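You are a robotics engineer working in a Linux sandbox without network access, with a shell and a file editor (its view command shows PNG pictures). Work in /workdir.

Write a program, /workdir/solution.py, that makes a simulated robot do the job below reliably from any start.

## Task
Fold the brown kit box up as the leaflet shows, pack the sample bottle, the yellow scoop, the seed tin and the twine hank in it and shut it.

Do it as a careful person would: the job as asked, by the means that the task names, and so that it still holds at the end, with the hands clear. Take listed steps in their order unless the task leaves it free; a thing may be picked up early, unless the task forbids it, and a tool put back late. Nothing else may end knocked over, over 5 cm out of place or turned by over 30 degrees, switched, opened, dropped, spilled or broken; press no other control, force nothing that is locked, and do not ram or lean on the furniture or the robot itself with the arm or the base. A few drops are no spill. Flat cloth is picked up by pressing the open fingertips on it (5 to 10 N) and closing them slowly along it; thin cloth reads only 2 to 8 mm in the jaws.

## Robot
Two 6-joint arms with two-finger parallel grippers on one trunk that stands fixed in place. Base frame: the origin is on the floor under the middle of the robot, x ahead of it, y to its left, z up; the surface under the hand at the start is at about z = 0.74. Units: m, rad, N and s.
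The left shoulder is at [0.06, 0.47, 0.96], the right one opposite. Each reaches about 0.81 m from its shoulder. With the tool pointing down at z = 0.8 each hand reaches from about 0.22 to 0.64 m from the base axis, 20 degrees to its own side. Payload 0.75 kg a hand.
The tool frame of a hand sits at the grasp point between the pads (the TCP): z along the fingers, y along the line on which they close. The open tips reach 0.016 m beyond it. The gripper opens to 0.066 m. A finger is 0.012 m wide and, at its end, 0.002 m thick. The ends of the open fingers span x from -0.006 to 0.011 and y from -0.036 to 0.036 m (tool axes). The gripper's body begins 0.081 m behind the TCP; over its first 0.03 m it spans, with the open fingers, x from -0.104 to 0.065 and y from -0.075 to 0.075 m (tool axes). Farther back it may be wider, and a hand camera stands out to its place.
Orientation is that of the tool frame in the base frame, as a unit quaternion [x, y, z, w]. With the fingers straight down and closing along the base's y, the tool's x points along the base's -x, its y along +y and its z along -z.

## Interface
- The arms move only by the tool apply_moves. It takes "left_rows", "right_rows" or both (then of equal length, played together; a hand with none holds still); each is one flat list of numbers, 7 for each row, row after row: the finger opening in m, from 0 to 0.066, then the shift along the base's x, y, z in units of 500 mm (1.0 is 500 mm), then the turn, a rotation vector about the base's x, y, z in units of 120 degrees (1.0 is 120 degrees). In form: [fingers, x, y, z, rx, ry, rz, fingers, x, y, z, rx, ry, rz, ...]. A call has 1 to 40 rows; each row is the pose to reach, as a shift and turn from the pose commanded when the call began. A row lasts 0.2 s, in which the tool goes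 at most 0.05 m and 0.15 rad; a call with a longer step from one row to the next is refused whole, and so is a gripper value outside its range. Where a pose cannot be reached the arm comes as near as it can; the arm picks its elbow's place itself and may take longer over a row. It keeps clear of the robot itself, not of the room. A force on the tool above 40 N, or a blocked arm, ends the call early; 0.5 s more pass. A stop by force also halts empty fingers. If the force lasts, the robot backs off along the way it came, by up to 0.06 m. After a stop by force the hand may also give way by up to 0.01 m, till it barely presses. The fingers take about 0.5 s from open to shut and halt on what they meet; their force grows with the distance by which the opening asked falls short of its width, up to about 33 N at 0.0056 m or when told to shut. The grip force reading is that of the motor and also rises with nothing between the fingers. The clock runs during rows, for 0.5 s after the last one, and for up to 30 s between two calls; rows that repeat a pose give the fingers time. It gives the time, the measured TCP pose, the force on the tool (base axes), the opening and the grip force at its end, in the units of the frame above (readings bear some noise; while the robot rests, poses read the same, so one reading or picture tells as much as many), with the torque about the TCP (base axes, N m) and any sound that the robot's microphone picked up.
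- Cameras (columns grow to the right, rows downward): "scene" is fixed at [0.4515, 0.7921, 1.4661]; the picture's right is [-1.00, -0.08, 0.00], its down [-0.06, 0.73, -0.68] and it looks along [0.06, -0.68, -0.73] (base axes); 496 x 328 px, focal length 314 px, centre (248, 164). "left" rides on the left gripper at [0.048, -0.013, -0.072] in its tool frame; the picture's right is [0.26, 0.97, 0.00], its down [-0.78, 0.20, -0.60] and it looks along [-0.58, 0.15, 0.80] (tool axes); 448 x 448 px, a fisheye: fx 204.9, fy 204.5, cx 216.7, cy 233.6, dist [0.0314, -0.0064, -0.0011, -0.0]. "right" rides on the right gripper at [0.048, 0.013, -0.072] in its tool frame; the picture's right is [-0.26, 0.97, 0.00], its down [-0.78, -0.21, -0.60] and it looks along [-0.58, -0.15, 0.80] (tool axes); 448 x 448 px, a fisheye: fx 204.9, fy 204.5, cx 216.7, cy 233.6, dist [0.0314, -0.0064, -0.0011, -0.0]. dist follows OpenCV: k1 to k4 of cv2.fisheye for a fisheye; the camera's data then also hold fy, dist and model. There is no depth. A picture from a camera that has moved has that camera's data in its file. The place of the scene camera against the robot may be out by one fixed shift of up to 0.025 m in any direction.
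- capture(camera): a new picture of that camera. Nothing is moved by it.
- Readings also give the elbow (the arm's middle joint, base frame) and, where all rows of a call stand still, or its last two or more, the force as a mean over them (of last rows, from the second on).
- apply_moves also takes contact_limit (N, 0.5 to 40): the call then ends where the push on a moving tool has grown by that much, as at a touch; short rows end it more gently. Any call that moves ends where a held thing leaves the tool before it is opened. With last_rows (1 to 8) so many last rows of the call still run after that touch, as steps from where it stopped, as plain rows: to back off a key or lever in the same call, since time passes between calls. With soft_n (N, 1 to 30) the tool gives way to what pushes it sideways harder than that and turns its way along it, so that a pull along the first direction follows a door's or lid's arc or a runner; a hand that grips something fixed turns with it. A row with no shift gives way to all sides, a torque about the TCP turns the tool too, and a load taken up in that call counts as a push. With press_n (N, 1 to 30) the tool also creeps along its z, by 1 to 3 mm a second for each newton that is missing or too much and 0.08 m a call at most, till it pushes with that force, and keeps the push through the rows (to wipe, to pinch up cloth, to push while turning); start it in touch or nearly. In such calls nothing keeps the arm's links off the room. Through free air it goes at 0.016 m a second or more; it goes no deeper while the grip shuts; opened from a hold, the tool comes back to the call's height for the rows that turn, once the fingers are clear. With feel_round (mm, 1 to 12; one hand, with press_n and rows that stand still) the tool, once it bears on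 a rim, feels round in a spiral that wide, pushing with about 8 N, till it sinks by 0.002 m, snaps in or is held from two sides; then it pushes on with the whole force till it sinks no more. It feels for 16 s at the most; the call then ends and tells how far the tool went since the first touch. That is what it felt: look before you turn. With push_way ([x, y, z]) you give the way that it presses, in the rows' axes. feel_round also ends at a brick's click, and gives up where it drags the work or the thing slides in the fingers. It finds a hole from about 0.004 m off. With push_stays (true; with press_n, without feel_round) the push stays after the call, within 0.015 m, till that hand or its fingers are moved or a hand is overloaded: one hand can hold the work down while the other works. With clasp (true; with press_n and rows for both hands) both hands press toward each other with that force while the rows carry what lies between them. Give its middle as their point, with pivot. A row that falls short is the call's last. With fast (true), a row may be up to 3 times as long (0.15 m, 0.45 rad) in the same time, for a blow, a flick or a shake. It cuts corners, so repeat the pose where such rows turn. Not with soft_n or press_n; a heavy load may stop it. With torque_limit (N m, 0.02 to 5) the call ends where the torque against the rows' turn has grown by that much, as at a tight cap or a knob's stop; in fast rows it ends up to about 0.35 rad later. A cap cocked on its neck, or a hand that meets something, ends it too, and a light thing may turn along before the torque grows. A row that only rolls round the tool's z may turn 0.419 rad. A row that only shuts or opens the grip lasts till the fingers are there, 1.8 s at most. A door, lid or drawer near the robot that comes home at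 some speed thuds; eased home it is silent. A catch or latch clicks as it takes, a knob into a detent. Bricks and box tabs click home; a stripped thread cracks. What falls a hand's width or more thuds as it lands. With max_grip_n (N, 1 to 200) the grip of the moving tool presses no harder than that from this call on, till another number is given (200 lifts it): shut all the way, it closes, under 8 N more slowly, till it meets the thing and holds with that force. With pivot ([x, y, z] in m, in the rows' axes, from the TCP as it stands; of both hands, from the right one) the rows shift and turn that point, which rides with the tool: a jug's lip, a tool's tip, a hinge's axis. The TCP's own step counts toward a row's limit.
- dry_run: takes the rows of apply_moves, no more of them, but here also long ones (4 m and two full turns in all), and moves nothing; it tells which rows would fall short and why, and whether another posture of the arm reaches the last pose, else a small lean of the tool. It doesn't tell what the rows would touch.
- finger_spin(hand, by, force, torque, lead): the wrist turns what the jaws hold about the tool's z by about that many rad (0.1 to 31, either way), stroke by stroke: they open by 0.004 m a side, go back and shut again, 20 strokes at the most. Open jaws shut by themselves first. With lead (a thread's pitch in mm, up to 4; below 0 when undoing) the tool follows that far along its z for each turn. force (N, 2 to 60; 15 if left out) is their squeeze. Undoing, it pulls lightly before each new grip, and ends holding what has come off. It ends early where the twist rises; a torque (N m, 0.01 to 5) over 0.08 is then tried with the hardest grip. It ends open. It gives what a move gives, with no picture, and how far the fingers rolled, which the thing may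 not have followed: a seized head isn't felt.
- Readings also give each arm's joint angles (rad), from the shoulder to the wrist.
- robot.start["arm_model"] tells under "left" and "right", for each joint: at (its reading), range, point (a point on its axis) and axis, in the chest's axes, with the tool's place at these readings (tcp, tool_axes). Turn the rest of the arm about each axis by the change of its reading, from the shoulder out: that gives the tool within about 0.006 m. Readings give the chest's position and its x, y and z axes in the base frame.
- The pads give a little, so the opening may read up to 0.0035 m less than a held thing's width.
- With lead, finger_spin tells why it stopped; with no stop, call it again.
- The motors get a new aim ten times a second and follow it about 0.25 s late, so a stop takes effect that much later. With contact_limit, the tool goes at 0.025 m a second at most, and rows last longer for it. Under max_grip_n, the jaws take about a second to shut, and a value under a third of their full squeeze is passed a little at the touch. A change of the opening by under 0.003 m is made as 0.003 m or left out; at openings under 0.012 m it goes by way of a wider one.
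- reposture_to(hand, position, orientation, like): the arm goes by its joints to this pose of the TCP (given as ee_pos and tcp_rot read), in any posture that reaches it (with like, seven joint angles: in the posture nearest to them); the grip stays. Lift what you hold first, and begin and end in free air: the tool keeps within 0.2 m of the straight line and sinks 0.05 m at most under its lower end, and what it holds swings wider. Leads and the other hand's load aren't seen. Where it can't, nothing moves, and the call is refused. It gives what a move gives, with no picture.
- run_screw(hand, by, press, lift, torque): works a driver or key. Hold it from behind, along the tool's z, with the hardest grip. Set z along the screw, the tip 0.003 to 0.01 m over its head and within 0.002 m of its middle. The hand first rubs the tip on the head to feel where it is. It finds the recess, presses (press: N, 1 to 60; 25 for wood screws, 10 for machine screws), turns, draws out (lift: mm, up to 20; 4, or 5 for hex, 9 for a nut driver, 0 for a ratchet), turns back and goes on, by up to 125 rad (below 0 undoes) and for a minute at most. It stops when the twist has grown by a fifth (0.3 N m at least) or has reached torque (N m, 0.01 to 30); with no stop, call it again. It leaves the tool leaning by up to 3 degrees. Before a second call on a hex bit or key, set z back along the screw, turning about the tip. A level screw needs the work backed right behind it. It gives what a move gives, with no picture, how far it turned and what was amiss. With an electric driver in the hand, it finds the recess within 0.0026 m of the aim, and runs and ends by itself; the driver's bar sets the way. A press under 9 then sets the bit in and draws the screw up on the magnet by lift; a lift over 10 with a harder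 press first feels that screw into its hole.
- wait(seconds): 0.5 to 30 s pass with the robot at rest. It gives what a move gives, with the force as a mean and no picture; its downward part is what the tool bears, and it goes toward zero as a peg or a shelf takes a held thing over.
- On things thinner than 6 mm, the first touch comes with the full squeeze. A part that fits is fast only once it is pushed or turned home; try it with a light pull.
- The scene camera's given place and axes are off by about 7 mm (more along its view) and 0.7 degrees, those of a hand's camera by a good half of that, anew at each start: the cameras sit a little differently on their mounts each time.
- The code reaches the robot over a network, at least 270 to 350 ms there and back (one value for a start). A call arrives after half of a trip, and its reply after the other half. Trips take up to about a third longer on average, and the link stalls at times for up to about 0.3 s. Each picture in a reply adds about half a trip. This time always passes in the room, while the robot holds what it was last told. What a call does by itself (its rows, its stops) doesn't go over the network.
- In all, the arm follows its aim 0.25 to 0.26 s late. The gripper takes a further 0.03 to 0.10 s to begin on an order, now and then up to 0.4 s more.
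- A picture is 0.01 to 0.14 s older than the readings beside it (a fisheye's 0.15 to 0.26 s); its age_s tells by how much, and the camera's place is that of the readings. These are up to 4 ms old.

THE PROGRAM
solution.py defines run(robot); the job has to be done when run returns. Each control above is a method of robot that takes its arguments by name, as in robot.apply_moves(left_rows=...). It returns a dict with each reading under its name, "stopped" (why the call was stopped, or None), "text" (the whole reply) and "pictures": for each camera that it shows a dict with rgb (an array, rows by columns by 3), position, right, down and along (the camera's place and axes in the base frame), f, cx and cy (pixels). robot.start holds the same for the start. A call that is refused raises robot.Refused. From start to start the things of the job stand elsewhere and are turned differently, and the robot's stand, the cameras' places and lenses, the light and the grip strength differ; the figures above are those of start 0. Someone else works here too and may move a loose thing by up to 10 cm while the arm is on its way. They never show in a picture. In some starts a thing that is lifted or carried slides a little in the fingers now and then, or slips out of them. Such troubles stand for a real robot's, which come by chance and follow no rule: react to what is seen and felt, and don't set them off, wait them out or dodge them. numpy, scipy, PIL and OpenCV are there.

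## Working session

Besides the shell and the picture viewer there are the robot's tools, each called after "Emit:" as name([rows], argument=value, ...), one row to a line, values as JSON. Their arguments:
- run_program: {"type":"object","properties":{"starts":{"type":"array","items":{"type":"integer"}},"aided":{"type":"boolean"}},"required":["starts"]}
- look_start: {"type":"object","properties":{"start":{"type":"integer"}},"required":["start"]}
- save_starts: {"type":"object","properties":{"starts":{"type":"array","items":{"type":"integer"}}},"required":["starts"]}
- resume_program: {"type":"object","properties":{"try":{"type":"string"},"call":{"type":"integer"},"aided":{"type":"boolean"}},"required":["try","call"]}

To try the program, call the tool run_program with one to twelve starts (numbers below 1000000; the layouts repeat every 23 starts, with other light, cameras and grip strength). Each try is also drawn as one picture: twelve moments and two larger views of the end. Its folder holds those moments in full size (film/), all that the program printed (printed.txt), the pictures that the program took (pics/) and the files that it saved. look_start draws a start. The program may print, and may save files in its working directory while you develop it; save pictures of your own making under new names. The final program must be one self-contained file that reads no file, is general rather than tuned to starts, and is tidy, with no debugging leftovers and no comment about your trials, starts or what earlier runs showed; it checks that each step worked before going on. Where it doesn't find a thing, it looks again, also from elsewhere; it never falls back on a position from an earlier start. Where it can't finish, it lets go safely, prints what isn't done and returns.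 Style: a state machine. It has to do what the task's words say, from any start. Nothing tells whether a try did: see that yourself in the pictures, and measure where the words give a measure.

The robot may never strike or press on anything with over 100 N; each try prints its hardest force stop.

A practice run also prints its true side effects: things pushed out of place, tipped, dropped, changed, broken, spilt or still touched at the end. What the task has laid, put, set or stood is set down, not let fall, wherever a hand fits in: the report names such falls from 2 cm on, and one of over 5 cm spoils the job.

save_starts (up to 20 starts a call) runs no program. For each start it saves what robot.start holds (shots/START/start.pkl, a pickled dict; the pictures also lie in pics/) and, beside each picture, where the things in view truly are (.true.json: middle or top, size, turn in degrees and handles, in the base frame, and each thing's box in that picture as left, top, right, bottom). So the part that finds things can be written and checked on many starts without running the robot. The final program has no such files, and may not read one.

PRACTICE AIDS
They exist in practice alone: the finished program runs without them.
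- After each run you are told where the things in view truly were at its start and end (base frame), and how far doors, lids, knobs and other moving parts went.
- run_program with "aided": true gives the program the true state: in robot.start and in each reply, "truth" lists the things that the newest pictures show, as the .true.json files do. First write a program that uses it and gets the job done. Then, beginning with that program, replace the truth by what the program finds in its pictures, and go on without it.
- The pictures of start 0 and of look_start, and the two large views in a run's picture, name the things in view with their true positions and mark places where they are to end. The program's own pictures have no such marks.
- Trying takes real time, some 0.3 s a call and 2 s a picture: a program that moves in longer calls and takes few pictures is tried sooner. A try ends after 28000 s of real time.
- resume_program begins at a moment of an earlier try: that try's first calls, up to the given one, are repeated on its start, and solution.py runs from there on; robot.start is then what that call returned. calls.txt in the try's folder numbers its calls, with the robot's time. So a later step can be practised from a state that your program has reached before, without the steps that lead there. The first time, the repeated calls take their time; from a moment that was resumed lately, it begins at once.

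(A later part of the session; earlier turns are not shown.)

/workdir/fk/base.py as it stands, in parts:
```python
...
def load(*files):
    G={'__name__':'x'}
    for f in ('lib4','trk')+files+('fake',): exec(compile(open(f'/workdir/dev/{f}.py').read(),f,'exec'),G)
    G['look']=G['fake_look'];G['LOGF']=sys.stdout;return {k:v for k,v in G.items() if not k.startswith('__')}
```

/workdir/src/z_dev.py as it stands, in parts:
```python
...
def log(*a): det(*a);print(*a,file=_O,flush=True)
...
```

```bash
cd /workdir && cat src/f_goods.py
```

```text
# ------------------------------------------------------------------------------------------------ the goods
Place = namedtuple('Place', 'centre yaw floor')
WOOD, GREY, WHITE = (228, 186, 128), (168, 166, 150), (245, 245, 232)


def slab(x0, x1, y0, y1):
    return np.array([x0 + 1j * y0, x1 + 1j * y0, x1 + 1j * y1, x0 + 1j * y1])


def oval(x, y, rx, ry):
    return np.array([x + rx * cos(a) + 1j * (y + ry * sin(a)) for a in range(0, 360, 15)])


def tones(rgb):
    """Warmth, greenness and lightness, such that a colour cast only adds to them."""
    logs = np.log(np.asarray(rgb, np.float32) + 25)
    return logs @ np.float32([[1, -0.8, 0.4], [0, 1.6, 0.4], [-1, -0.8, 0.4]])


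class Thing:
    """How a thing looks, as coloured prisms (outline, from and to what height, colour), and the means to find it."""

    def __init__(self, length, width, height, parts, grip=0, slot=None):
        self.length, self.width, self.height, self.parts = length, width, height, parts
        self.grip, self.slot = grip, slot  # where along it the jaws take it, and its place in the box

    def painted(self, ground, slope, scale):
        """Its top view; what lies below its top is shifted as by a camera that looks along the slope."""
        half = np.round((np.array([self.length, self.width]) * 0.58 + 4) * scale).astype(int)
        picture = np.full((6 * half[1] + 3, 6 * half[0] + 3, 3), ground, np.uint8)
        for outline, low, high, colour in self.parts:
            for z, shade in [(z, 0.8) for z in np.arange(low, high, 3)] + [(high, 1)]:
                points = (outline + slope * (z - self.height)) * scale * 3 + complex(*(3 * half + 1))
                cv2.fillConvexPoly(picture, np.int32(np.c_[points.real, points.imag] * 16),
                                   [c * shade for c in colour], shift=4)
        return picture

    def match(self, view, eye, place, reach, scale):
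        """Lays the painting over the picture as it would look from above; gives the best likeness and its place."""
        z, turn = place.floor + self.height, spin(place.yaw)
        slope = (place.centre - complex(*eye[0][:2])) / turn / max(eye[0][2] - z, 40) * (reach < 60)
        paintings = [self.painted(ground, slope, scale) for ground in ((WOOD, GREY) if self.height else (GREY,))]
        shape, rim = np.uint8((paintings[-1] != GREY).any(2)), np.ones((round(self.length * scale / 2.4) | 1,) * 2)
        weight = np.float32(cv2.dilate(shape, rim) - cv2.erode(shape, rim) * (self.height == 0))[1::3, 1::3]
        (h, w), room, weight = weight.shape, int(reach * scale), weight / weight.sum()
        x, y = (np.arange(-(n // 2) - room, n // 2 + room + 1) / scale for n in (w, h))
        flat = place.centre + turn * (x + 1j * y[:, None])
        pixels = view.project(np.dstack([flat.real, flat.imag, np.full(flat.shape, z)]), eye).astype(np.float32)
        plan = cv2.remap(view.without_fingers, pixels[..., 0], pixels[..., 1], cv2.INTER_LINEAR, borderValue=BLANK)
        plan = cv2.GaussianBlur(tones(plan), (0, 0), 0.8)
        plan -= plan.mean((0, 1))
        spread = (cv2.filter2D(plan * plan, -1, weight) - cv2.filter2D(plan, -1, weight) ** 2).sum(2)
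        spread, weight, likeness = spread[h // 2:-(h // 2), w // 2:-(w // 2)], weight[..., None], -1
        for painting in paintings:
            painting = cv2.GaussianBlur(tones(painting), (0, 0), 3)[1::3, 1::3]
            painting = painting - (painting * weight).sum((0, 1))
            likeness = np.maximum(likeness, 2 * cv2.matchTemplate(plan, painting * weight, cv2.TM_CCORR)
                                  / (spread + (painting ** 2 * weight).sum()))
        i, j = np.unravel_index(likeness.argmax(), likeness.shape)
        return likeness[i, j], place._replace(centre=flat[i + h // 2, j + w // 2])

    def find(self, view, eye, near, reach, turn=180):
        """The likeness and place of the best match within reach and turn of a place."""
        scale, found = 34 / self.length, []
        rough = sorted((self.match(view, eye, near._replace(yaw=near.yaw + t), reach, scale)
                        for t in np.arange(-turn, turn + 1, 12)), key=lambda match: -match[0])
        starts = [rough[0][1]] + [place for _, place in rough if abs(place.centre - rough[0][1].centre) > 25
                                  or abs(wrap(place.yaw - rough[0][1].yaw)) > 30][:2]
        for place in starts:
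            for step in (8, 4, 2, 1):
                likeness, place = max((self.match(view, eye, place._replace(yaw=place.yaw + t), self.length / 9, scale * 3)
                                       for t in (-step, 0, step)), key=lambda match: match[0])
            found.append((likeness, place))
        return max(found, key=lambda match: match[0])


BOARD = Thing(250, 190, 0, [(slab(-125, 125, -95, 95), 0, 0, WOOD), (slab(-125, 125, 87, 95), 0, 0, (205, 150, 95))])
GOODS = {
    'sample bottle': Thing(79, 36, 19, [
        (slab(21, 39.5, -8.5, 8.5), 4, 15, (55, 48, 42)), (slab(-39.5, 21.5, -17.5, 17.5), 3, 16, (115, 220, 190)),
        (slab(-33.5, 15.5, -12, 12), 19, 19, WHITE), (slab(-33.5, 14, 6.5, 12), 19, 19, (185, 145, 190)),
        (slab(-31, 13, -0.5, 4), 19, 19, (185, 195, 175))], -8, -38 - 23j),
    'yellow scoop': Thing(88, 40, 19, [
        (oval(-24, 0, 16, 16), 0, 10, (235, 200, 60)), (oval(-24, 0, 20, 20), 16, 19, (248, 228, 105)),
        (slab(-6, 44, -6.5, 6.5), 17, 19, (248, 228, 105)), (oval(-24, 0, 17, 17), 19, 19, (200, 160, 30)),
        (oval(-24, 0, 10, 10), 8, 8, (215, 180, 75))], -24, 36 + 27j),
    'seed tin': Thing(60, 44, 18, [
        (slab(-30, 30, -22, 22), 0, 18, (115, 155, 80)), (slab(-26, 26, -18, 18), 18, 18, WHITE),
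        (oval(-15, 1, 8, 11), 18, 18, (135, 185, 100)), (slab(-3, 21, -3, 2), 18, 18, (165, 180, 145)),
        (slab(1, 17, 6, 12), 18, 18, (185, 195, 165))], 0, -51 + 27j),
    'twine hank': Thing(62, 35, 18, [
        (slab(-31, 31, -15, 15), 9, 9, (248, 232, 208)), (slab(-22, 22, -17, 17), 4, 15, (192, 143, 82))], 0, 47 - 23j)}


def find_board(cell):
    for arm, centre in ((cell.left, 430), (cell.right, 450 - 200j), (cell.right, 500 - 50j), (cell.right, 400 - 320j)):
        cell.overlook(arm, centre)
        view = cell.view(arm)
        likeness, place = BOARD.find(view, cell.box.eye(view, cell.box.x), Place(450 - 160j, 0, TABLE + 10), 250)
        if arm is cell.right:
            cell.park(arm)
        if likeness > 0.5:
            return place
    raise Trouble('the goods board is not to be found')


class Grasp(namedtuple('Grasp', 'lean facing skew')):
    """Jaws across a good: the hand leans along it for reach, and may stand askew where it only moves it nearer."""

    def aim(self, good, place, up=0, grip=None, rows=1):
        R = about_z(math.radians(place.yaw + self.facing + self.skew)) @ about_y(math.radians(self.lean)) @ DOWNWARD
        at = place.centre + spin(place.yaw) * good.grip
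        return aim_at(np.array([at.real, at.imag, place.floor + 10 + up]), R, TIPS - 6 * UP, grip, rows)

    def strain(self, arm, good, place):
        """How awkward this grasp is for an arm; endless where it is out of reach."""
        path = [self.aim(good, place, 70), self.aim(good, place)]
        if arm.margin(path) < 0.07:
            return math.inf
        return abs(self.lean) + 1.5 * abs(self.skew) + 8 * abs(arm.joints_for(path[1])[5]) + 1.5 * abs(self.lean > 15)


STRAIGHT = [Grasp(lean, facing, 0) for lean in range(-25, 26, 5) for facing in (0, 180)]
ASKEW = [Grasp(lean, facing, skew) for lean in range(-45, 31, 5) for facing in (0, 180) for skew in range(-30, 31, 10)]


class Packer:
    """The left hand puts the goods in the box. What it cannot take squarely is first set down where it can."""
    CARRY = 60  # how high above the table a good is carried

    def __init__(self, cell):
        self.cell, self.box = cell, cell.box
        self.places, self.packed = {}, set()

    def in_box(self, points):
        return (points - self.box.centre) / spin(self.box.yaw)

    def floor_at(self, centre):
        local = self.in_box(centre)
        if abs(local.real) < 100 and abs(local.imag) < 66:
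            return TABLE + THICK
        return TABLE + 10 * (self.cell.off_board(centre) < 0)

    def spot(self, view, name, near, reach, turn=180):
        """Notes where a good shows in a picture, and tells whether it does."""
        eye = self.box.eye(view, self.box.x)
        likeness, place = GOODS[name].find(view, eye, near, reach, turn)
        if self.floor_at(place.centre) != place.floor:
            likeness, place = GOODS[name].find(view, eye, place._replace(floor=self.floor_at(place.centre)), 20, 12)
        if likeness > 0.66:
            self.places[name] = place
        return likeness > 0.66

    def search(self):
        """Looks from above, from one place after another, for the goods whose place is not known."""
        cell, board = self.cell, self.cell.board.centre
        for arm, centre in ((cell.right, board), (cell.right, board + 40 + 70j), (cell.left, self.box.centre),
                            (cell.left, 430 + 30j), (cell.right, board - 40 - 70j), (cell.left, self.box.centre + 90j)):
            missing = [name for name in GOODS if name not in self.places]
            if not missing:
                return
            cell.take_over(arm)
            cell.overlook(arm, centre)
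            view = cell.view(arm)
            for name in missing:
                self.spot(view, name, Place(centre, 0, self.floor_at(centre)), 190)
        if len(self.places) < len(GOODS):
            raise Trouble('a good is not to be found')

    def slots(self, name):
        centre = self.box.centre + spin(self.box.yaw) * GOODS[name].slot
        return [Place(centre, self.box.yaw + flip, TABLE + THICK) for flip in (0, 180)]

    def straight_grasp(self, name, place):
        """The left hand's best grasp for taking a good from a place into its slot, and its strain."""
        left, good = self.cell.left, GOODS[name]
        strains = [grasp.strain(left, good, place) for grasp in STRAIGHT]
        return min(((strain + min(grasp.strain(left, good, slot) for slot in self.slots(name)) / 2, grasp)
                    for strain, grasp in zip(strains, STRAIGHT) if strain < math.inf), default=(math.inf, None))

    def plan(self, name):
        """The strain, the arm and the grasp for a good's next move, and whether that ends in the box."""
        cell, place = self.cell, self.places[name]
        strain, grasp = self.straight_grasp(name, place)
        if grasp and strain < math.inf:
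            return strain - 100 * (strain < 60), cell.left, grasp, True
        return min(((grasp.strain(arm, GOODS[name], place) + 30, arm, grasp, False)
                    for arm in (cell.right, cell.left) for grasp in ASKEW), key=lambda plan: plan[0])

    def relay_place(self, name, arm, grasp):
        """A free place, wholly on the board or off it, that suits both this grasp and the left hand's next one."""
        cell, good = self.cell, GOODS[name]
        x, y, yaws = (a.ravel() for a in np.meshgrid(np.arange(345, 540, 15), np.arange(-120, 130, 15), np.arange(0, 360, 20)))
        centres = x + 1j * y
        corners = centres[:, None] + spin(yaws)[:, None] * slab(-good.length / 2, good.length / 2, -32, 32)
        off, local = cell.off_board(corners), self.in_box(corners)
        free = ((off.min(1) > 12) | (off.max(1) < -10)) & (np.maximum(abs(local.real) - 135, -100 - local.imag).min(1) > 0)
        for other, place in self.places.items():
            local = (np.c_[corners, centres] - place.centre) / spin(place.yaw)
            free &= (other == name) | (np.maximum(abs(local.real) - GOODS[other].length / 2, abs(local.imag) - 22).min(1) > 12)
        far = np.maximum(abs(centres - complex(*cell.left.shoulder[:2])), abs(centres - complex(*arm.shoulder[:2])) - 2 * abs(grasp.lean))
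        best = math.inf, None
        for k in np.flatnonzero(free)[np.argsort(far[free], kind='stable')][:400]:
            place = Place(centres[k], yaws[k], self.floor_at(centres[k]))
            strain = grasp.strain(arm, good, place) + abs(wrap(yaws[k] - self.places[name].yaw)) / 12 + far[k] / 10
            if strain < best[0]:
                best = min(best, (strain + self.straight_grasp(name, place)[0], place), key=lambda choice: choice[0])
        if best[1] is None:
            raise Trouble(f'no place to set the {name} down')
        return best[1]

    def holds(self, arm, name):
        if not -9 < arm.gap - GOODS[name].width < 10:
            self.places.pop(name, None)
            raise Trouble(f'the {name} is not in the jaws')

    def hover(self, name):
        """Brings a hand over a good and looks whether it still lies there."""
        for _ in range(4):
            strain, arm, grasp, final = self.plan(name)
            if strain == math.inf:
                break
            self.cell.take_over(arm)
            near = self.places.pop(name)
            arm.travel(grasp.aim(GOODS[name], near, 65, OPEN), self.cell.clear_height(arm))
            view = self.cell.view(arm)
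            if not (self.spot(view, name, near, 35, 12) or self.spot(view, name, near, 130)):
                break
            place = self.places[name]
            if abs(place.centre - near.centre) < 16 and abs(wrap(place.yaw - near.yaw)) < 15 and \
                    grasp.strain(arm, GOODS[name], place) < math.inf:
                return arm, grasp, final
        self.places.pop(name, None)
        raise Trouble(f'the {name} is not where a hand can take it')

    def pick(self, name, arm, grasp):
        good, place = GOODS[name], self.places[name]
        opening = good.width + (9 if place.floor == TABLE + THICK else 22 + abs(grasp.skew))
        arm.go(grasp.aim(good, place, 45, opening), grasp.aim(good, place, 12), grasp.aim(good, place, rows=3), HOLD, speed=16)
        arm.go(Aim(grip=0), HOLD, grip_n=10)
        self.holds(arm, name)
        arm.go(grasp.aim(good, place, TABLE + self.CARRY - place.floor), speed=15)
        self.holds(arm, name)

    def slid(self, name, arm, grasp, place):
        """How far along the jaws a held good lies from where it should, with the hand over this place."""
        good, view = GOODS[name], self.cell.view(arm)
        shift = arm.pose()[0] - grasp.aim(good, place).p
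        held = Place(place.centre + complex(*shift[:2]), place.yaw, place.floor + shift[2])
        likeness, seen = good.find(view, self.box.eye(view, self.box.x), held, 16, 0)
        return ((seen.centre - held.centre) / spin(place.yaw)).real if likeness > 0.55 else 0

    def put(self, name, arm, grasp, place):
        """Sets the held good down; the place is asked for anew once the hand is over it."""
        good = GOODS[name]
        arm.travel(grasp.aim(good, place(), TABLE + self.CARRY - place().floor), 0)
        self.holds(arm, name)
        if place().floor == TABLE + THICK:
            self.cell.look(arm)
        along = self.slid(name, arm, grasp, place())
        aimed = place()._replace(centre=place().centre - spin(place().yaw) * along)
        arm.go(grasp.aim(good, aimed, 50), grasp.aim(good, aimed, 24), speed=14)
        arm.go(grasp.aim(good, aimed, 6, rows=3), grasp.aim(good, aimed, -2.5, rows=3), HOLD)
        self.holds(arm, name)
        self.places[name] = place()
        arm.go(grasp.aim(good, aimed, -1, arm.gap + 7, 3), HOLD, grasp.aim(good, aimed, 22, rows=3),
               grasp.aim(good, aimed, 50), grasp.aim(good, aimed, 75, OPEN), HOLD, speed=18, grip_n=FULL_GRIP)

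    def check(self, view, names):
        """Counts as packed those of these goods that show inside the box, clear of where the lid's flaps go."""
        for name in names:
            self.packed.discard(name)
            near, good = self.places.pop(name), GOODS[name]
            if self.spot(view, name, near, 30, 12):
                place = self.places[name]
                corners = self.in_box(place.centre + spin(place.yaw) * np.concatenate([part[0] for part in good.parts]))
                if abs(corners.real).max() < 92 and -49 < corners.imag.min() and corners.imag.max() < 62:
                    self.packed.add(name)

    def move_one(self):
        self.search()
        name = min((name for name in GOODS if name not in self.packed), key=lambda name: self.plan(name)[0])
        arm, grasp, final = self.hover(name)
        if final:
            flip = np.argmin([grasp.strain(arm, GOODS[name], slot) for slot in self.slots(name)])
            self.pick(name, arm, grasp)
            self.put(name, arm, grasp, lambda: self.slots(name)[flip])
            self.cell.look(arm)
            self.check(self.cell.view(arm), [name])
        else:
            relay = self.relay_place(name, arm, grasp)
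            self.pick(name, arm, grasp)
            self.put(name, arm, grasp, lambda: relay)
```

```bash
cd /workdir && cat dev/g9.py; echo -------; cat dev/h2.py; echo ------; cat runs/065_start0/out.txt 2>/dev/null | head -120; ls runs/065_start0
```

```text
def lidpt(b,l,s,off=1.5): return np.array([0,1.5])+43.2*dirn(b)+s*dirn(b+l)+off*dirn(b+l-90)
def back_up(B,h='left',top=54,x0=20):
    cam=pick_cam(B,h,(x0,66.5),(0,1),[(166,50,0,30),(150,80,25,0),(100,135,50,0)]);K=crease(B,(x0,66.5),(0,1),cam);f=angle(B,'flap')
    def at(th,g,up=0,n=1,T=0):
        p=lidpt(th,0,122.8,0)+(14+up)*dirn(th+f);return K.pose(p[0],p[1],th+f-90,g,side=0,n=n,T=T)
    travel(B,h,*at(0,30,45)[:3]);look(B,h,'flap');K=crease(B,(x0,66.5),(0,1),cam)
    B.move(v=0.016,opts=dict(max_grip_n=15),**{h:[at(0,30,45),at(0,30),at(0,0,n=2),HOLD]});w=grip(B,h)
    B.move(v=0.016,**{h:[at(th,0,T=min(th/3,3)) for th in np.linspace(5,top,8)]+[HOLD]});rep(B,h,K,f'up {w}');low=0.58*top-12
    B.move(v=0.016,opts=dict(max_grip_n=200),**{h:[at(th,0) for th in np.linspace(top,low,4)]+[at(low,30,n=2),at(low,30,45),HOLD]});B.T['back wall']={'now':15};B.T['lid']={'now':0};B.cap('scene');rep(B,h,K,'free',1)
def shut(B,release,h='left',x0=-30,S=75):
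    cam=pick_cam(B,h,(x0,66.5),(0,1),[(130,120,0,66),(130,20,0,66),(-60,120,0,66),(-40,50,-20,66),(-120,50,18,50)]);K=crease(B,(x0,66.5),(0,1),cam);b0,l0=angle(B,'back'),angle(B,'lid');C=lidpt(b0,l0,124.3);e0=min(124.3-S,C[1]-8)
    travel(B,h,*K.pose(C[0]+8,C[1]+45,0,66,side=1)[:3]);look(B,h,'lid');K=crease(B,(x0,66.5),(0,1),cam)
    def go(tag,way,**k):
        ok=B.move(**k,**{h:way+[HOLD]});B.cap('scene',tag);rep(B,h,K,tag)
        if not ok: raise Stop(tag)
    def corner(b):
        P=lidpt(b,l0,124.3);return outer(K,(P[0],P[1]-np.interp(b+l0,[45,78],[e0,124.3-S])),0,66,2)
    def on(l,t=0,g=66,fwd=0,V=2,n=1): return outer(K,lidpt(90,l,S)-[fwd,0],t,g,2*math.cos(rad(l)),V*math.sin(rad(l)),n=n)
    try:
        go('back',[outer(K,(C[0]+8,C[1]-e0),0,66)]+[corner(b) for b in np.linspace(b0,85,8)],v=0.02)
        go('l45',[on(l,t,fwd=1) for l,t in ((max(l0,10),-2),(20,-6),(32,-12),(45,-20))],v=0.016)
        go('l62',[on(l,-20,fwd=2) for l in (54,62)],v=0.01)
        release();go('l68',[on(l,t,fwd=2,V=3) for l,t in ((64,-8),(66,0),(68,6))],v=0.01)
        tip=K.tips(B,h)[1];l=angle(B,'lid');dz=tip[1]-lidpt(90,l,-tip[0]/math.sin(rad(l)))[1];log('dz',dz);K.o=K.o+UP*dz/1000
        g=lambda l,t,u:(lidpt(90,l,S)[0]-1-u)/math.cos(rad(t))
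        go('push',[on(70,6,66,fwd=1,V=3,n=2),on(70,6,g(70,6,-119.5),n=3,fwd=1,V=3)])
        go('in',[on(74,6,g(74,6,-119.5),n=2,fwd=1,V=3),on(78,6,g(78,6,-121),n=2,V=3,fwd=1)])
        if angle(B,'lid')<74: raise Stop()
        go('down',[on(82,4,62,n=2,V=4,fwd=1),on(88,-6,62,n=4,V=5,fwd=2)])
        go('l90',[on(90,-6,62,n=2,V=5,fwd=2)]);go('V',[on(90,-6,62,n=4,V=14,fwd=2)])
        go('off',[on(89,-6,62,n=3,V=0,fwd=2),on(81,-6,62,n=5,V=0)])
        if angle(B,'lid')<84: return
    except Stop: pass
    p,R=B.true(h);B.move(**{h:[(p+UP*0.09,R),HOLD]});B.r.wait(seconds=3);B.cap('scene');rep(B,h,None,'free')
def withdraw(B,p):
    B.pinned=None;u=unit((p-SH['right'])*[1,1,0]);B.move(right=[slanted(p,44,g=0.04,n=3),slanted(p-u*0.006,44,g=0.04,up=0.006),slanted(p-u*0.07,44,g=0.04,up=0.06),HOLD])
def press_flat(B,name,h='left',N=12):
    S=Flap(B,name);at,out=S.at,S.out;cam=pick_cam(B,h,at,out,[(0,50,0,66),(-55,5,-6,66)]);K=crease(B,at,out,cam);th0=angle(B,name);a=S.L-10
    pt=lambda th,off=1.5:np.array([0,1.5])+a*dirn(th)+off*dirn(th-90);arc=lambda th,P,n=1:outer(K,np.maximum(pt(th),[-99,6]),-6,40,P*math.sin(rad(th)),-P*math.cos(rad(th)),n=n)
    travel(B,h,*outer(K,(pt(th0,8)[0],55),-6,40)[:3]);look(B,h,'press');K=crease(B,at,out,cam);P=lambda th:9*(th-th0)/(165-th0)
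    B.move(v=0.01,**{h:[outer(K,pt(th0,8),-6,40)]+[arc(th,P(th)) for th in np.linspace(th0,170,8)]+[arc(176,N+2,3),HOLD]});rep(B,h,K,'flat')
    B.move(v=0.012,**{h:[arc(th,P(th)*0.7) for th in np.linspace(165,102,6)]+[outer(K,pt(100,8),-6,40),outer(K,(pt(100,8)[0],55),-6,40),HOLD]});rep(B,h,K,'free',1)
def job(B):
    h='left';B.cap('scene');p,R=B.true(h);B.repost(h,np.array([0.45,0.36,0.92]),R);rep(B,h,None,'top',1)
    SPOTS['flap']=((30,232.5),(0,1),35);p=pin(B,(45,-63,46),N=13,tilt=44,g=0.04);log('j',B.A['right'].q)
    if angle(B,'flap')<60 and not do_fold(B,'flap',TT=9,N=13): pass
    back_up(B);shut(B,lambda:(withdraw(B,p),B.repost('right',np.array([0.35,-0.3,0.95]),DOWN)))
-------
def poke(B,x,P,H=0,V=0,n=1,tilt=44,g=0.03,sign=1):
    """The right hand's lower tip at P (from the back hinge), pushing backward; the other tip is above it."""
    c,Rb=B.frame();u=Rb[:,1];t=rad(tilt);Z=u*math.sin(t)-UP*math.cos(t);Y=sign*(u*math.cos(t)+UP*math.sin(t));R=np.array([np.cross(Y,Z),Y,Z]).T
    arm=R@[0.0047,-sign*g/2,0.016];F=u*H-UP*V;return W(B,(x,66.5+P[0],P[1]))-arm,R,g,n,np.r_[F,np.cross(arm,F)]
def lowtip(B,sign=1):
    q,R=B.true('right');c,Rb=B.frame();return Rb.T@(q+R@[0.0047,-sign*B.last['right_gripper_width']/2,0.016]-c)*1000
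def flappt(b,slope,th,c,off=1.5): l=180-b-slope;return lidpt(b,l,122.8,0)+c*dirn(b+l+th)+off*dirn(b+l+th-90)
onflap=flappt
def backstop(B,x,u,z,H=0,n=1,lean=28,sign=1):
    c,Rb=B.frame();e=Rb[:,1];t=rad(lean);Z=-e*math.sin(t)-UP*math.cos(t);X=sign*(e*math.cos(t)-UP*math.sin(t));R=np.array([X,np.cross(Z,X),Z]).T
    arm=R@[0.0047-5.1*sign/1000,0,0.016];F=-e*H;return W(B,(x,66.5+u,z))-arm,R,0.066,n,np.r_[F,np.cross(arm,F)]
def shut(B,p,h='left',x0=-45,x1=25,S=103,c=21,N=14,FW=9,Y=-52.5):
    cam=pick_cam(B,h,(x0,66.5),(0,1),[(130,120,0,66),(130,20,0,66),(-60,120,0,66),(-40,50,-30,66),(-60,50,0,50)]);K=crease(B,(x0,66.5),(0,1),cam);b0,l0=angle(B,'back'),angle(B,'lid');f0=angle(B,'flap');log('cam',cam)
    def go(tag,way,right=None,cal=False,**k):
        ok=B.move(**k,**({h:way+[HOLD]} if way else {}),**({'right':right+[HOLD]} if right else {}));B.cap('scene',tag);rep(B,h,K,tag,cal)
        if right: log('    right',lowtip(B).round(1),force(B,'right'))
        if not ok: raise Stop(tag)
    def corner(b,out=0,up=0):
        t=min(0,b+l0+f0-100);e=np.interp(b+l0,[45,78],[124.3-S+6,124.3-S]);return outer(K,lidpt(b,l0,124.3)+(e-up)*dirn(t-90)+out*dirn(t),t,66,2*(out==0))
    def on(l,t=0,s=S,V=2,n=1,g=66): return outer(K,lidpt(88,l,s),t,g,2*math.cos(rad(l)),V*math.sin(rad(l)),n=n)
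    def now():
        look(B,'right','flap');b=angle(B,'back');s=180-b-angle(B,'lid');th=angle(B,'flap');t=lowtip(B)[1:]-[66.5,0]
        cc=(t-flappt(b,s,th,0))@dirn(180-s+th);log(f'    b{b:.0f} s{s:.1f} th{th:.1f} c{cc:.1f} tip',(flappt(b,s,th,35)+[66.5,0]).round(1));return b,s,th,cc
    push=lambda th:FW*np.clip((th-f0)/(94-f0),0,1.05)
    def shift(d,th,n=1,V=2):
        w=poke(B,0,(0,0),push(th),V);Rb=B.frame()[1];return B.A['right'].pose[0]+(Rb[:,1]*d[0]+UP*d[1])/1000,B.A['right'].pose[1],0.03,n,w[4]
    def both(tag,steps,V=2):
        q,R=B.A[h].pose;e=B.frame()[1][:,1]/1000;back=lambda d:min(d[1],0)*0.33
        go(tag,[(q+e*(back(d)-d[0]),R,0.066,1,backstop(B,0,0,0,push(th)+1)[4]) for d,th in steps],[shift((back(d),d[1]),th,V=V) for d,th in steps])
    travel(B,h,*corner(b0,12,85)[:3]);look(B,h,'lid');K=crease(B,(x0,66.5),(0,1),cam)
    try:
        go('back',[corner(b0,12,85),corner(b0,12)]+[corner(b) for b in np.linspace(b0,85,6)],v=0.02)
        go('l64',[on(l,t) for l,t in ((max(l0,10),-2),(20,-6),(32,-14),(45,-26),(56,-32))],v=0.016)
        B.pinned=None;go('away',None,[slanted(p,44,n=3),slanted(p,44,up=0.004),slanted(p-B.frame()[1][:,1]*0.04,44,up=0.02),poke(B,x1,(-172,100))]);go('l64',[on(65,-32,n=3)])
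        b,s,th,_=now();P=onflap(b,s,th,c);s1=min(s-3,25)
        go('land',None,[poke(B,x1,(-165,P[1]+14),n=2),poke(B,x1,P+[-5,12],n=2),poke(B,x1,P,n=2),poke(B,x1,onflap(b,s1,th+6,c),1,2,n=3)],v=0.016);now()
        q,R=B.true(h);sign=max((1,-1),key=lambda s:-abs(ik(h,*backstop(B,x1,20,30,sign=s)[:2])[5]-B.A[h].q[5]));e=B.frame()[1][:,1]
        go('lift',[(q+(UP*0.03+e*0.012),R,None,3),(q+UP*0.03+e*0.1,R)]);travel(B,h,*backstop(B,x1,28,90,sign=sign)[:3]);b,s,th,_=now()
        go('behind',[backstop(B,x1,20,26,sign=sign),backstop(B,x1,6,26,sign=sign,n=3)]);stop=B.A[h].pose
        for s1,th1 in ((22,74),(20.5,88),(19,None),(18.5,None),(18.5,None),(18.5,None)):
            b,s,th,cc=now();cc=np.clip(cc,14,30)
            if th1 is None:
                if flappt(b,s,th,35)[0]+66.5>Y-2.5 and s<21: break
                th1=min(np.arange(80,108.),key=lambda th:abs(flappt(b,s1,th,35)[0]+66.5-Y))
            fs=np.linspace(0,1,5)[1:];both(f'bend{th1}',[(onflap(b,s+(s1-s)*f,th+(th1-th)*f,cc)-onflap(b,s,th,cc),th+(th1-th)*f) for f in fs])
        else: b,s,th,cc=now()
        s1=min(np.arange(8,18,0.5),key=lambda k:abs(flappt(b,k,th+k-s,cc)[1]-50));both('in',[(flappt(b,s+(s1-s)*f,th+(s1-s)*f,cc)-flappt(b,s,th,cc),th+(s1-s)*f) for f in np.linspace(0,1,6)[1:]],3);now()
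        go('let',[B.A[h].pose+(0.066,4,np.zeros(6))],[shift((-4,0),0,4,4)]);b,s,th,cc=now()
        go('out',[backstop(B,x1,28,35,sign=sign),backstop(B,x1,28,100,sign=sign)]);b,s,th,cc=now()
        if s>14.5: raise Stop()
        K=crease(B,(x0,66.5),(0,1),cam);flat=lambda s,V,n=1:outer(K,lidpt(86,94-s,100),-25,2,0,V,n=n)
        travel(B,h,*flat(s+16,0)[:3]);go('down',[flat(s,2),flat(0,10,8)]);go('out',None,[poke(B,x1,lowtip(B)[1:]-[66.5+45,-40],tilt=36)]);go('off',[flat(0,0,3),flat(8,0,3)])
    except Stop: pass
    B.repost('right',np.array([0.35,-0.3,0.95]),DOWN);q,R=B.true(h);B.move(**{h:[(q+UP*0.12,R),HOLD]});B.r.wait(seconds=10);B.cap('scene');B.said={};rep(B,h,None,'free')
PINX=30;OPT={}
def job(B):
    h='left';B.cap('scene');p,R=B.true(h);B.repost(h,np.array([0.45,0.36,0.92]),R);rep(B,h,None,'top',1)
    SPOTS['flap']=((30,232.5),(0,1),35);p=pin(B,(PINX,-63,46),N=14,tilt=44,g=0.03)
    if angle(B,'flap')<35: do_fold(B,'flap',TT=9,N=13)
    back_up(B,top=84);shut(B,p,**OPT)
------
pin (193, 0.7877551020408163) [-0. -0.  2.] 23:0,-0,24 r0.71
flap psi70 r0.45 2 B>45 18 Z>95 = 49 in 28s
up (2.0, 17.1) [[2.5, 178.9], [4.0, 180.3]] 9:5,2,-1 g 2.0 17.3 box 380,232,1 -24 t0 fro=90.6 top=85.3 inn=93.7 bac=76.7 lid=11.1 fla=47.1 siR=88.9 feR=90.7 beR=88.4 siL=89.3 feL=90.1 
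free [[120.0, 159.2], [149.8, 157.3]] 8:-1,1,-0 g 29.8 0.0 box 380,232,1 -24 t0 fro=89.9 bac=33.4 fla=49.7 beR=84.4 siL=89.0 feL=89.6 (157, 0.83)
cam (-1, 0)
back [[-53.7, 150.2], [12.3, 149.8]] 3:1,-2,4 g 66.0 0.1 box 380,232,1 -24 t1 fro=90.6 lid=7.5 fla=49.6 siR=89.0 beR=88.6 feL=90.0 beL=88.6 
l64 [[-137.2, 140.3], [-81.2, 105.4]] 4:1,5,-2 g 66.0 0.0 box 380,232,1 -24 t0 fro=89.9 top=85.4 bac=90.6 lid=51.9 feL=89.6 
away [[-137.3, 140.5], [-81.3, 105.5]] 3:-0,4,-1 g 66.0 0.1 box 380,232,0 -24 t0 fro=89.3 top=85.3 lid=51.8 beL=90.0 
    right [  24.8 -104.7  101.2] 9:3,5,0
l64 [[-146.7, 127.3], [-90.9, 92.1]] 1:0,0,-0 g 66.0 0.1 box 380,230,0 -24 t0 lid=60.7 
    b91 s28.7 th49.6 c57.5 tip [-74.9  92.6]
land [[-146.7, 127.3], [-90.9, 92.1]] 2:-1,-1,-1 g 66.0 0.1 box 380,231,0 -24 t0 bac=90.5 lid=66.1 fla=53.1 siR=88.9 beL=89.9 
    right [ 24.3 -66.5  84.9] 13:-8,-15,3
    b90 s23.4 th53.1 c22.8 tip [-77.7  77.4]
lift [[-46.6, 157.7], [9.3, 122.5]] 12:1,-0,-1 g 66.0 0.1 box 380,231,0 -24 t0 bac=90.4 
    b90 s23.5 th53.1 c22.5 tip [-77.6  77.7]
behind [[8.0, 26.5], [8.4, 26.1]] 14:-0,1,2 g 66.0 0.0 box 380,231,0 -24 t0  
    b90 s23.5 th53.1 c22.7 tip [-77.6  77.7]
bend74 [[-5.5, 25.2], [-5.1, 25.2]] 4:2,6,1 g 66.0 0.0 box 380,231,0 -24 t0 bac=88.2 lid=66.5 fla=79.8 
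    right [ 23.9 -67.2  80.7] 8:0,2,3
    b88 s25.3 th79.8 c21.6 tip [-64.7  69.5]
bend88 [[-14.7, 25.1], [-13.8, 25.2]] 4:4,4,2 g 66.0 0.1 box 373,212,0 -25 t0 bac=83.7 lid=70.9 fla=98.1 
    right [ 23.9 -60.1  72. ] 4:-0,-0,2
    b84 s25.4 th98.1 c26.4 tip [-51.5  64.1]
bend99.0 [[-21.5, 25.0], [-20.5, 25.3]] 4:3,3,1 g 66.0 0.1 box 370,206,0 -25 t0 bac=84.3 lid=73.5 fla=111.6 wiL=89.7 
    right [ 25.2 -50.6  63.8] 2:-2,-4,3
    b84 s22.2 th111.6 c26.8 tip [-44.8  55.9]
bend100.0 [[-21.5, 26.0], [-20.2, 26.3]] 6:0,4,2 g 66.0 0.1 box 371,206,0 -25 t0 bac=84.9 lid=76.6 fla=109.5 wiL=89.5 
    right [ 25.5 -46.7  57.1] 3:-3,-5,2
    b85 s18.5 th109.5 c26.5 tip [-47.   48.5]
in [[-20.9, 26.1], [-19.7, 26.3]] 6:3,-4,1 g 66.0 0.1 box 371,207,0 -25 t0 fro=89.4 bac=85.9 lid=82.5 fla=104.6 wiL=89.3 
    right [ 25.6 -49.8  46.1] 6:-4,-8,4
    b86 s11.6 th104.6 c23.2 tip [-50.4  34.3]
let [[-3.0, 24.3], [-2.6, 24.4]] 1:-1,1,1 g 66.0 0.1 box 371,206,5 -25 t3 fro=89.3 bac=86.0 lid=83.6 fla=96.8 wiL=89.2 
    right [ 25.5 -57.2  47.2] 7:-4,-9,10
    b86 s10.4 th96.8 c20.7 tip [-55.   31.9]
out [[0.3, 112.9], [0.7, 112.9]] 8:-0,1,0 g 66.0 0.1 box 371,206,5 -25 t3  
    b86 s10.4 th96.8 c20.8 tip [-55.   31.9]
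down [[-93.4, 35.2], [-91.3, 34.2]] 7:0,-2,6 g 2.4 0.0 box 371,206,5 -25 t3 bac=87.5 lid=95.6 fla=84.0 siR=89.7 siL=89.7 feL=89.5 wiL=88.9 
out [[-94.8, 35.2], [-92.7, 34.2]] 6:-3,-1,4 g 2.4 0.0 box 371,206,5 -25 t3 bac=87.2 lid=95.9 fla=83.6 beL=89.4 
    right [  24.4 -105.1   75.1] 14:2,4,-0
off [[-92.4, 59.8], [-89.8, 58.5]] 9:0,1,1 g 3.0 0.1 box 371,206,5 -25 t3 lid=95.8 fla=83.7 
free  5:-4,3,-5 g 3.0 0.0 box 370,195,0 -34 t0 fro=89.3 top=85.3 inn=93.7 bac=87.2 lid=95.8 fla=83.7 siR=89.7 feR=90.7 beR=88.6 wiR=87.9 siL=89.7 feL=89.5 beL=89.4 wiL=88.9 
calls.pkl
calls.txt
det.txt
film
film.png
log.pkl
out.txt
pics
printed.txt
solution.py
texts.pkl
```

```bash
cd /workdir && cat fk/new.py; echo ------; cat fk/n1.py; echo -----; cat fk/n3.py; echo ----; cat fk/n4.py; echo ----; cat dev/replay_old.py; echo ----; cat dev/rp.py; echo ---; cat dev/show.py
```

```text
# runs the final-form program on the replica; the tracker is replaced by the truth
import os,sys,glob,re
sys.path.insert(0,'/workdir/fk')
from base import load
OLD=load()
import numpy as np
class Refused(Exception): pass
class F2(OLD['Fake']):
    Refused=Refused
    def reply(s,stop=None):
        r=super().reply(stop)
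        if s.clicked and not getattr(s,'told',0): s.told=1;r['text']+='\nheard: click, click'
        r['truth']=[dict(t,name=t['name'] if t['name']=='brown kit box' else t['name']) for t in r['truth']]
        return r
def make(tag='',extra=(),board=(450-250j,0),**kw):
    G={'__name__':'new'}
    os.makedirs(f'/workdir/fk/w{tag}',exist_ok=True);os.chdir(f'/workdir/fk/w{tag}')
    for f in sorted(glob.glob('/workdir/src/[a-g]_*.py'))+['/workdir/src/z_dev.py',*extra]: exec(compile(open(f).read(),f,'exec'),G)
    Cell,TRUE,TR=G['Cell'],G['TRUE'],G['TR']
    def look(s,*arms,search=None):
        s.robot.capture(camera=arms[0].name);b=TRUE['brown kit box'];box=s.box
        box.x[:2]=np.array(b['centre'][:2])*1000;box.x[5]+=G['wrap'](b['yaw']-box.x[5]);box.doubts={}
        now=G['truth']()
        for k,a in now.items(): box.x[6+G['NUMBER'][k]]=a
        S=G['SAID'];ch=[f"{G['short'](k)}={a:.0f}" for k,a in now.items() if abs(a-S.get(k,0))>2.5];S.update(now)
        G['det'](f" # {G['who']()} {box.centre.real:.0f},{box.centre.imag:.0f},{G['wrap'](box.yaw):.0f} t{b['tilt']}",*ch,s.robot.r.contacts())
        return True
    Cell.look=Cell.glance=look
    Cell.view=lambda s,arm:s.mounts.setdefault(arm,0)
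    G['find_board']=lambda cell:G['Place'](*board,750)
    G['fake']=F2(**kw)
    return G
------
import sys;sys.path.insert(0,'/workdir/fk')
from new import *
k=int(sys.argv[1]);c,yaw=[((0.42,0.25),30),((0.35,0.2),-100),((0.48,0.3),170),((0.3,0.15),80)][k%4]
G=make(k,c=c,yaw=yaw,M=[1.0,1.3][k//4%2])
G['run'](G['fake'])
print(open('out.txt').read())
-----
# one fold_up from given sets under several conditions; prints the set reached
import sys,itertools,io,contextlib;sys.path.insert(0,'/workdir/fk')
from new import *
from multiprocessing import Pool
OLDN={'right side':'sideR','right wing':'wingR','flap':'flap','front':'front','inner':'top'}
BEFORE={'inner':dict(side=87,fear=87),'front':dict(side=87,fear=87,top=42),'flap':dict(side=88,fear=88,bear=85,wing=88,front=90,top=90,inner=90)}
def one(a):
    P,name,s0,M,mut,(c,yaw)=a
    with contextlib.redirect_stdout(io.StringIO()):
        G=make(f'p{os.getpid()}',c=c,yaw=yaw,M=M,mut=mut,sets={**BEFORE.get(name,{}),OLDN[name]:s0},click=name=='flap')
        F=G['FOLDS'];F[name]=F[name]._replace(**{k:v for k,v in P.items() if k in F[name]._fields})
        job=G['Job'](G['Tap'](G['fake']));cell=job.cell;G['CELL'].append(cell);cell.look(cell.left);c0=cell.box.centre
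        cell.left.unsure=False;cell.left.error=np.radians([0,0,0,*P.get('err',(0,0)),0])*(1 if mut>0.6 else -1);cell.left.command=G['fake'].A['left']['cmd'][0]*1000,G['fake'].A['left']['cmd'][1]
        if name in BEFORE: cell.hold_down(*((G['RIDGE_SPOT'],44) if name=='flap' else (G['FLAP_SPOT'],38)))
        try: G['Pinch'](cell,name).fold_up()
        except G['Trouble'] as t: return '  T ',0,0
    return f"{G['bend'](cell.box,name):3.0f}"+('!' if G['fake'].stops else ' '),abs(cell.box.centre-c0),G['fake'].d.time
def study(sets,name='right side',s0=(0,14,24,38),places=(((0.48,0.25),72),((0.48,0.30),115))):
    with Pool(2) as pool:
        for P in sets:
            r=pool.map(one,[(P,name,s,M,mut,pl) for s in s0 for M,mut,pl in ((1.0,0.55,places[0]),(1.3,0.55,places[1]),(1.3,0.75,places[0]))])
            print('|'.join(''.join(x[0] for x in r[i:i+3]) for i in range(0,len(r),3)),f'slide{np.mean([x[1] for x in r if len(x[0])>1]):.0f} t{np.mean([x[2] for x in r if len(x[0])>1]):.0f}',P,flush=True)
if __name__=='__main__': exec(sys.argv[1])
----
# goods logic on the replica, with make-believe goods
import sys;sys.path.insert(0,'/workdir/fk')
from new import *
def pretend(G,centre=528-68j,yaw=-90):
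    spin=G['spin'];Place=G['Place'];P=G['Packer'];where={n:Place(centre+spin(yaw)*d,yaw,750) for n,d in zip(G['GOODS'],(-48+45j,58+45j,-55-40j,55-40j))}
    def spot(s,view,name,near,reach,turn=180):
        if abs(where[name].centre-near.centre)<reach*1.2: s.places[name]=where[name];return True
    put=P.put
    def put2(s,name,arm,grasp,place): put(s,name,arm,grasp,place);where[name]=s.places[name]
    P.spot=spot;P.holds=lambda *a:0;P.slid=lambda *a:0;P.put=put2
if __name__=='__main__':
    G=make('x',extra=['/workdir/dev/s_goods.py'],board=(528-68j,-90),c=(0.42,0.25),yaw=30);pretend(G)
    G['run'](G['fake']);print(open('out.txt').read())
----
# replays old-format logs through the new tracker
import sys,pickle,time,numpy as np
G={'__name__':'x'};exec(open('src/a_core.py').read()+open('src/b_model.py').read(),G);globals().update({k:v for k,v in G.items() if k[:2]!='__'})
TR={'front':'front wall','top':'wall top','inner':'inner wall','back':'back wall','lid':'lid','flap':'lid flap'}
for n in PANELS:
    if ' ' in n: TR[n]=n.replace('wing','lid wing')
class R: pass
def run(d,verbose=0):
    L=pickle.load(open(f'runs/{d}/log.pkl','rb'));r=R();r.start=L[0]['last'];rig=Rig(r);box=Box();T={};old={};mount={};rng=np.random.default_rng(0);first=True;bad=0;n=0;t0=time.time()
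    for i,e in enumerate(L):
        for t in e['truth'] or []: T[t['name'].replace('brown kit box ','')]=t
        names=[t['name'] for t in e['truth'] or []]
        if 'brown kit box' not in names and 'brown kit box inside top' in names:
            t=T['inside top'];y=np.radians(t['yaw']);T['brown kit box']=dict(centre=[t['centre'][0]+0.0015*np.sin(y),t['centre'][1]-0.0015*np.cos(y),0],yaw=t['yaw'],tilt=t.get('tilt',0))
        if e['cam']=='scene': continue
        rig.reply=e['last'];arm=getattr(rig,e['cam']);v=View(arm,e['pic'])
        if arm not in mount: mount[arm]=v.mount_error()
        v.lever=v.lever+v.R@mount[arm];b=T['brown kit box'];c=complex(*b['centre'][:2])*1000;now={k:T[w]['now'] for k,w in TR.items() if w in T}
        search=(24,10,4)
        if first:
            for k,a in now.items(): box.x[6+NUMBER[k]]=a
            search=(160,180,14);box.x[5]=0
        else:
            if abs(c-old['c'])>15 or abs(wrap(b['yaw']-old['yaw']))>8: box.moved(box.centre+c-old['c']+complex(*rng.normal(0,5,2)),box.yaw+wrap(b['yaw']-old['yaw'])+rng.normal(0,3),6)
            for k,a in now.items():
                if k in('top','inner'):
                    a=now.get('top',0)+now.get('inner',0);o=rng.uniform(-12,12)
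                    if abs(a-old.get('top',0)-old.get('inner',0))>4: box.doubt('inner',a+o-20,a+o+20)
                elif abs(a-old.get(k,0))>5: o=rng.uniform(-12,12);box.doubt(k,a+o-20,a+o+20)
        old=dict(now,c=c,yaw=b['yaw']);first=False;box.doubts=dict(sorted(box.doubts.items(),key=lambda kv:'ear' in kv[0]));dd=list(box.doubts);msg='';n+=1
        try: box.observe([v],search)
        except Lost: msg='LOST'
        err={k:round(box[k]-a) for k,a in now.items() if abs(box[k]-a)>4};dc=box.centre-c;dy=wrap(box.yaw-b['yaw'])
        if msg or err or abs(dc)>12 or abs(dy)>4 or verbose:
            bad+=1;short=lambda k:''.join(w[0] for w in k.split()) if ' ' in k else k
            if e['tag'] in('free','up','hover','down','roll','ear','carry','carried','pin','top') or msg: print(f' {i} {e["tag"][:8]} {e["cam"][0]} {msg} {dc.real:.0f},{dc.imag:.0f},{dy:.0f} t{b["tilt"]}',*[f'{short(k)}{v:+}' for k,v in err.items()],end=';')
            for k in err: box.x[6+NUMBER[k]]=now[k]
            if abs(dc)>12 or abs(dy)>4: box.moved(c,b['yaw'],3);box.assume(np.arange(21,33),0,[5,5,5,3,3,3]*2)
    print(d,n,'looks',bad,'bad',round((time.time()-t0)/n,2),'s each',flush=True)
if __name__=='__main__':
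    for d in sys.argv[1:]: run(d)
----
# replay helpers for logs of the src/ program
import pickle,glob,sys,os,numpy as np
G={'__name__':'rp'}
for f in sorted(glob.glob('/workdir/src/[a-g]_*.py')): exec(compile(open(f).read(),f,'exec'),G)
globals().update({k:v for k,v in G.items() if not k.startswith('__')})
np.set_printoptions(precision=1,suppress=True,linewidth=200)
TR={'front':'front wall','top':'wall top','inner':'inner wall','back':'back wall','lid':'lid','flap':'lid flap',**{n:n.replace('wing','lid wing') for n in PANELS if ' ' in n}}
def short(k): return ''.join(w[0] for w in k.split()) if ' ' in k else {'front':'F','top':'T','inner':'I','back':'B','lid':'L'}.get(k,k)
class R0: pass
def load(run):
    L=pickle.load(open(f'/workdir/runs/{run}/log.pkl','rb'));T={}
    for rec in L:
        now={t['name'].replace('brown kit box ',''):t for t in rec['truth'] or []};T.update(now);rec['T']=dict(T);rec['fresh']=set(now)
        b=now.get('brown kit box');rec['box']=None
        if b: rec['box']=(b['centre'][0]*1000,b['centre'][1]*1000,b['yaw'],b.get('tilt',0))
        elif 'inside top' in now:
            t=now['inside top'];y=np.radians(t['yaw']);rec['box']=(t['centre'][0]*1000+1.5*np.sin(y),t['centre'][1]*1000-1.5*np.cos(y),t['yaw'],t.get('tilt',0))
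        rec['ang']={k:T[w]['now'] for k,w in TR.items() if w in T}
    return L
def view_of(rec):
    rig=R0();rig.reply=rec['last'];arm=Arm(rig,rec['cam']);v=View(arm,rec['pic']);v.lever=v.lever+rec['mount'];return v
def true_x(rec,x):
    x=x.copy();x[:2]=rec['box'][:2];x[2:5]=TABLE,0,0;x[5]+=wrap(rec['box'][2]-x[5])
    for k,a in rec['ang'].items(): x[6+NUMBER[k]]=a
    return x
def draw(v,box,x,scale=2,colour=(0,255,0),im=None):
    if im is None: im=cv2.resize(v.rgb[...,::-1],None,fx=scale,fy=scale,interpolation=cv2.INTER_CUBIC)
    rows,px,n,kind=box.edges(v,x)
    for p,k in zip(px,kind): cv2.circle(im,tuple(np.int32((p+0.5)*scale)),1,colour,-1)
    return im
---
# show.py run:i ... : pictures with the tracker's state (red) and the truth (green)
from rp import *
ims=[];C={}
for a in sys.argv[1:]:
    run,i=a.split(':');L=C.setdefault(run,None) or load(run);C[run]=L;rec=L[int(i)];v=view_of(rec);b=Box();x=rec['x']
    im=draw(v,b,x,1.5,(0,0,255));xt=x.copy()
    for k,t in rec['ang'].items(): xt[6+NUMBER[k]]=t
    im=draw(v,b,xt,1.5,(0,255,0),im);cv2.putText(im,a[4:]+' '+rec['tag'],(5,20),0,0.6,(255,255,255),2);ims.append(im[40:560,60:620])
while len(ims)%2: ims.append(ims[0]*0)
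cv2.imwrite('/workdir/v/a.png',np.vstack([np.hstack(ims[i:i+2]) for i in range(0,len(ims),2)]))
```

```bash
cd /workdir && python - <<'E'
import pickle
L=pickle.load(open('runs/065_start0/log.pkl','rb'))
for i,e in enumerate(L):
    T={t['name'].replace('brown kit box ',''):t for t in e['truth'] or []}
    print(i,e['cam'],e['tag'],[ (k[:8],round(T[k]['now'])) for k in ('back wall','lid','lid flap') if k in T])
E
cat fk/base.py | head -30; wc -l dev/fake.py; ls runs | tail -30
```

```text
0 scene  [('back wal', 0), ('lid', 0)]
1 left top [('back wal', 0), ('lid', 0), ('lid flap', 2)]
2 right pin [('back wal', 0), ('lid', 0)]
3 left hover [('back wal', 0), ('lid', 0), ('lid flap', 2)]
4 left down [('back wal', 0), ('lid', 0), ('lid flap', 2)]
5 left flap [('back wal', 0), ('lid', 0), ('lid flap', 45)]
6 left up [('lid', 0), ('lid flap', 18)]
7 left down [('back wal', 0), ('lid', 0), ('lid flap', 18)]
8 left flap [('back wal', 0), ('lid', 0), ('lid flap', 95)]
9 left free [('lid', 0), ('lid flap', 49)]
10 left flap [('lid', 0), ('lid flap', 49)]
11 left up (2.0, 17.1) [('back wal', 77), ('lid', 11), ('lid flap', 47)]
12 scene  [('back wal', 33), ('lid', 1), ('lid flap', 50)]
13 left free [('lid', 1), ('lid flap', 50)]
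14 left lid [('back wal', 33), ('lid', 1), ('lid flap', 50)]
15 scene back [('lid', 8), ('lid flap', 50)]
16 left back [('lid', 8), ('lid flap', 50)]
17 scene l64 [('lid', 52), ('lid flap', 50)]
18 left l64 [('back wal', 91), ('lid', 52), ('lid flap', 50)]
19 scene away [('back wal', 91), ('lid', 52), ('lid flap', 50)]
20 left away [('back wal', 91), ('lid', 52), ('lid flap', 50)]
21 scene l64 [('back wal', 91), ('lid', 61), ('lid flap', 50)]
22 left l64 [('back wal', 91), ('lid', 61), ('lid flap', 50)]
23 right flap [('back wal', 91), ('lid', 61), ('lid flap', 50)]
24 scene land [('back wal', 90), ('lid', 66), ('lid flap', 53)]
25 left land [('back wal', 90), ('lid', 66), ('lid flap', 53)]
26 right flap [('back wal', 90), ('lid', 66), ('lid flap', 53)]
27 scene lift [('back wal', 90), ('lid', 66), ('lid flap', 53)]
28 left lift [('back wal', 90), ('lid', 66), ('lid flap', 53)]
29 right flap [('back wal', 90), ('lid', 66), ('lid flap', 53)]
30 scene behind [('back wal', 90), ('lid', 66), ('lid flap', 53)]
31 left behind [('back wal', 90), ('lid', 66), ('lid flap', 53)]
32 right flap [('back wal', 90), ('lid', 66), ('lid flap', 53)]
33 scene bend74 [('back wal', 88), ('lid', 66), ('lid flap', 80)]
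34 left bend74 [('back wal', 88), ('lid', 66), ('lid flap', 80)]
35 right flap [('back wal', 88), ('lid', 66), ('lid flap', 80)]
36 scene bend88 [('back wal', 84), ('lid', 71), ('lid flap', 98)]
37 left bend88 [('back wal', 84), ('lid', 71), ('lid flap', 98)]
38 right flap [('back wal', 84), ('lid', 71), ('lid flap', 98)]
39 scene bend99.0 [('back wal', 84), ('lid', 74), ('lid flap', 112)]
40 left bend99.0 [('back wal', 84), ('lid', 74), ('lid flap', 112)]
41 right flap [('back wal', 84), ('lid', 74), ('lid flap', 112)]
42 scene bend100.0 [('back wal', 85), ('lid', 77), ('lid flap', 110)]
43 left bend100.0 [('back wal', 85), ('lid', 77), ('lid flap', 110)]
44 right flap [('back wal', 85), ('lid', 77), ('lid flap', 110)]
45 scene in [('back wal', 86), ('lid', 82), ('lid flap', 105)]
46 left in [('back wal', 86), ('lid', 82), ('lid flap', 105)]
47 right flap [('back wal', 86), ('lid', 82), ('lid flap', 105)]
48 scene let [('back wal', 86), ('lid', 84), ('lid flap', 97)]
49 left let [('back wal', 86), ('lid', 84), ('lid flap', 97)]
50 right flap [('back wal', 86), ('lid', 84), ('lid flap', 97)]
51 scene out [('back wal', 86), ('lid', 84), ('lid flap', 97)]
52 left out [('back wal', 86), ('lid', 84), ('lid flap', 97)]
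53 right flap [('back wal', 86), ('lid', 84), ('lid flap', 97)]
54 scene down [('back wal', 88), ('lid', 96), ('lid flap', 84)]
55 left down [('back wal', 88), ('lid', 96), ('lid flap', 84)]
56 scene out [('back wal', 87), ('lid', 96), ('lid flap', 84)]
57 left out [('back wal', 87), ('lid', 96), ('lid flap', 84)]
58 scene off [('back wal', 87), ('lid', 96), ('lid flap', 84)]
59 left off [('back wal', 87), ('lid', 96), ('lid flap', 84)]
60 scene  [('back wal', 87), ('lid', 96), ('lid flap', 84)]
61 left free [('back wal', 87), ('lid', 96), ('lid flap', 84)]
import os,sys,time
os.chdir('/workdir/fk')
def load(*files):
    G={'__name__':'x'}
    for f in ('lib4','trk')+files+('fake',): exec(compile(open(f'/workdir/dev/{f}.py').read(),f,'exec'),G)
    G['look']=G['fake_look'];G['LOGF']=sys.stdout;return {k:v for k,v in G.items() if not k.startswith('__')}
137 dev/fake.py
052_start0
053_start0
054_start0
055_start0
056_start0
057_start0
058_start0
059_start0
060_start0
061_start0
062_start0
063_start0
064_start0
065_start0
066_start1
066_start17
066_start3
066_start9
067_start0
067_start13
067_start17
067_start2
067_start3
067_start9
068_start0
068_start11
068_start13
068_start17
068_start3
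068_start7
```

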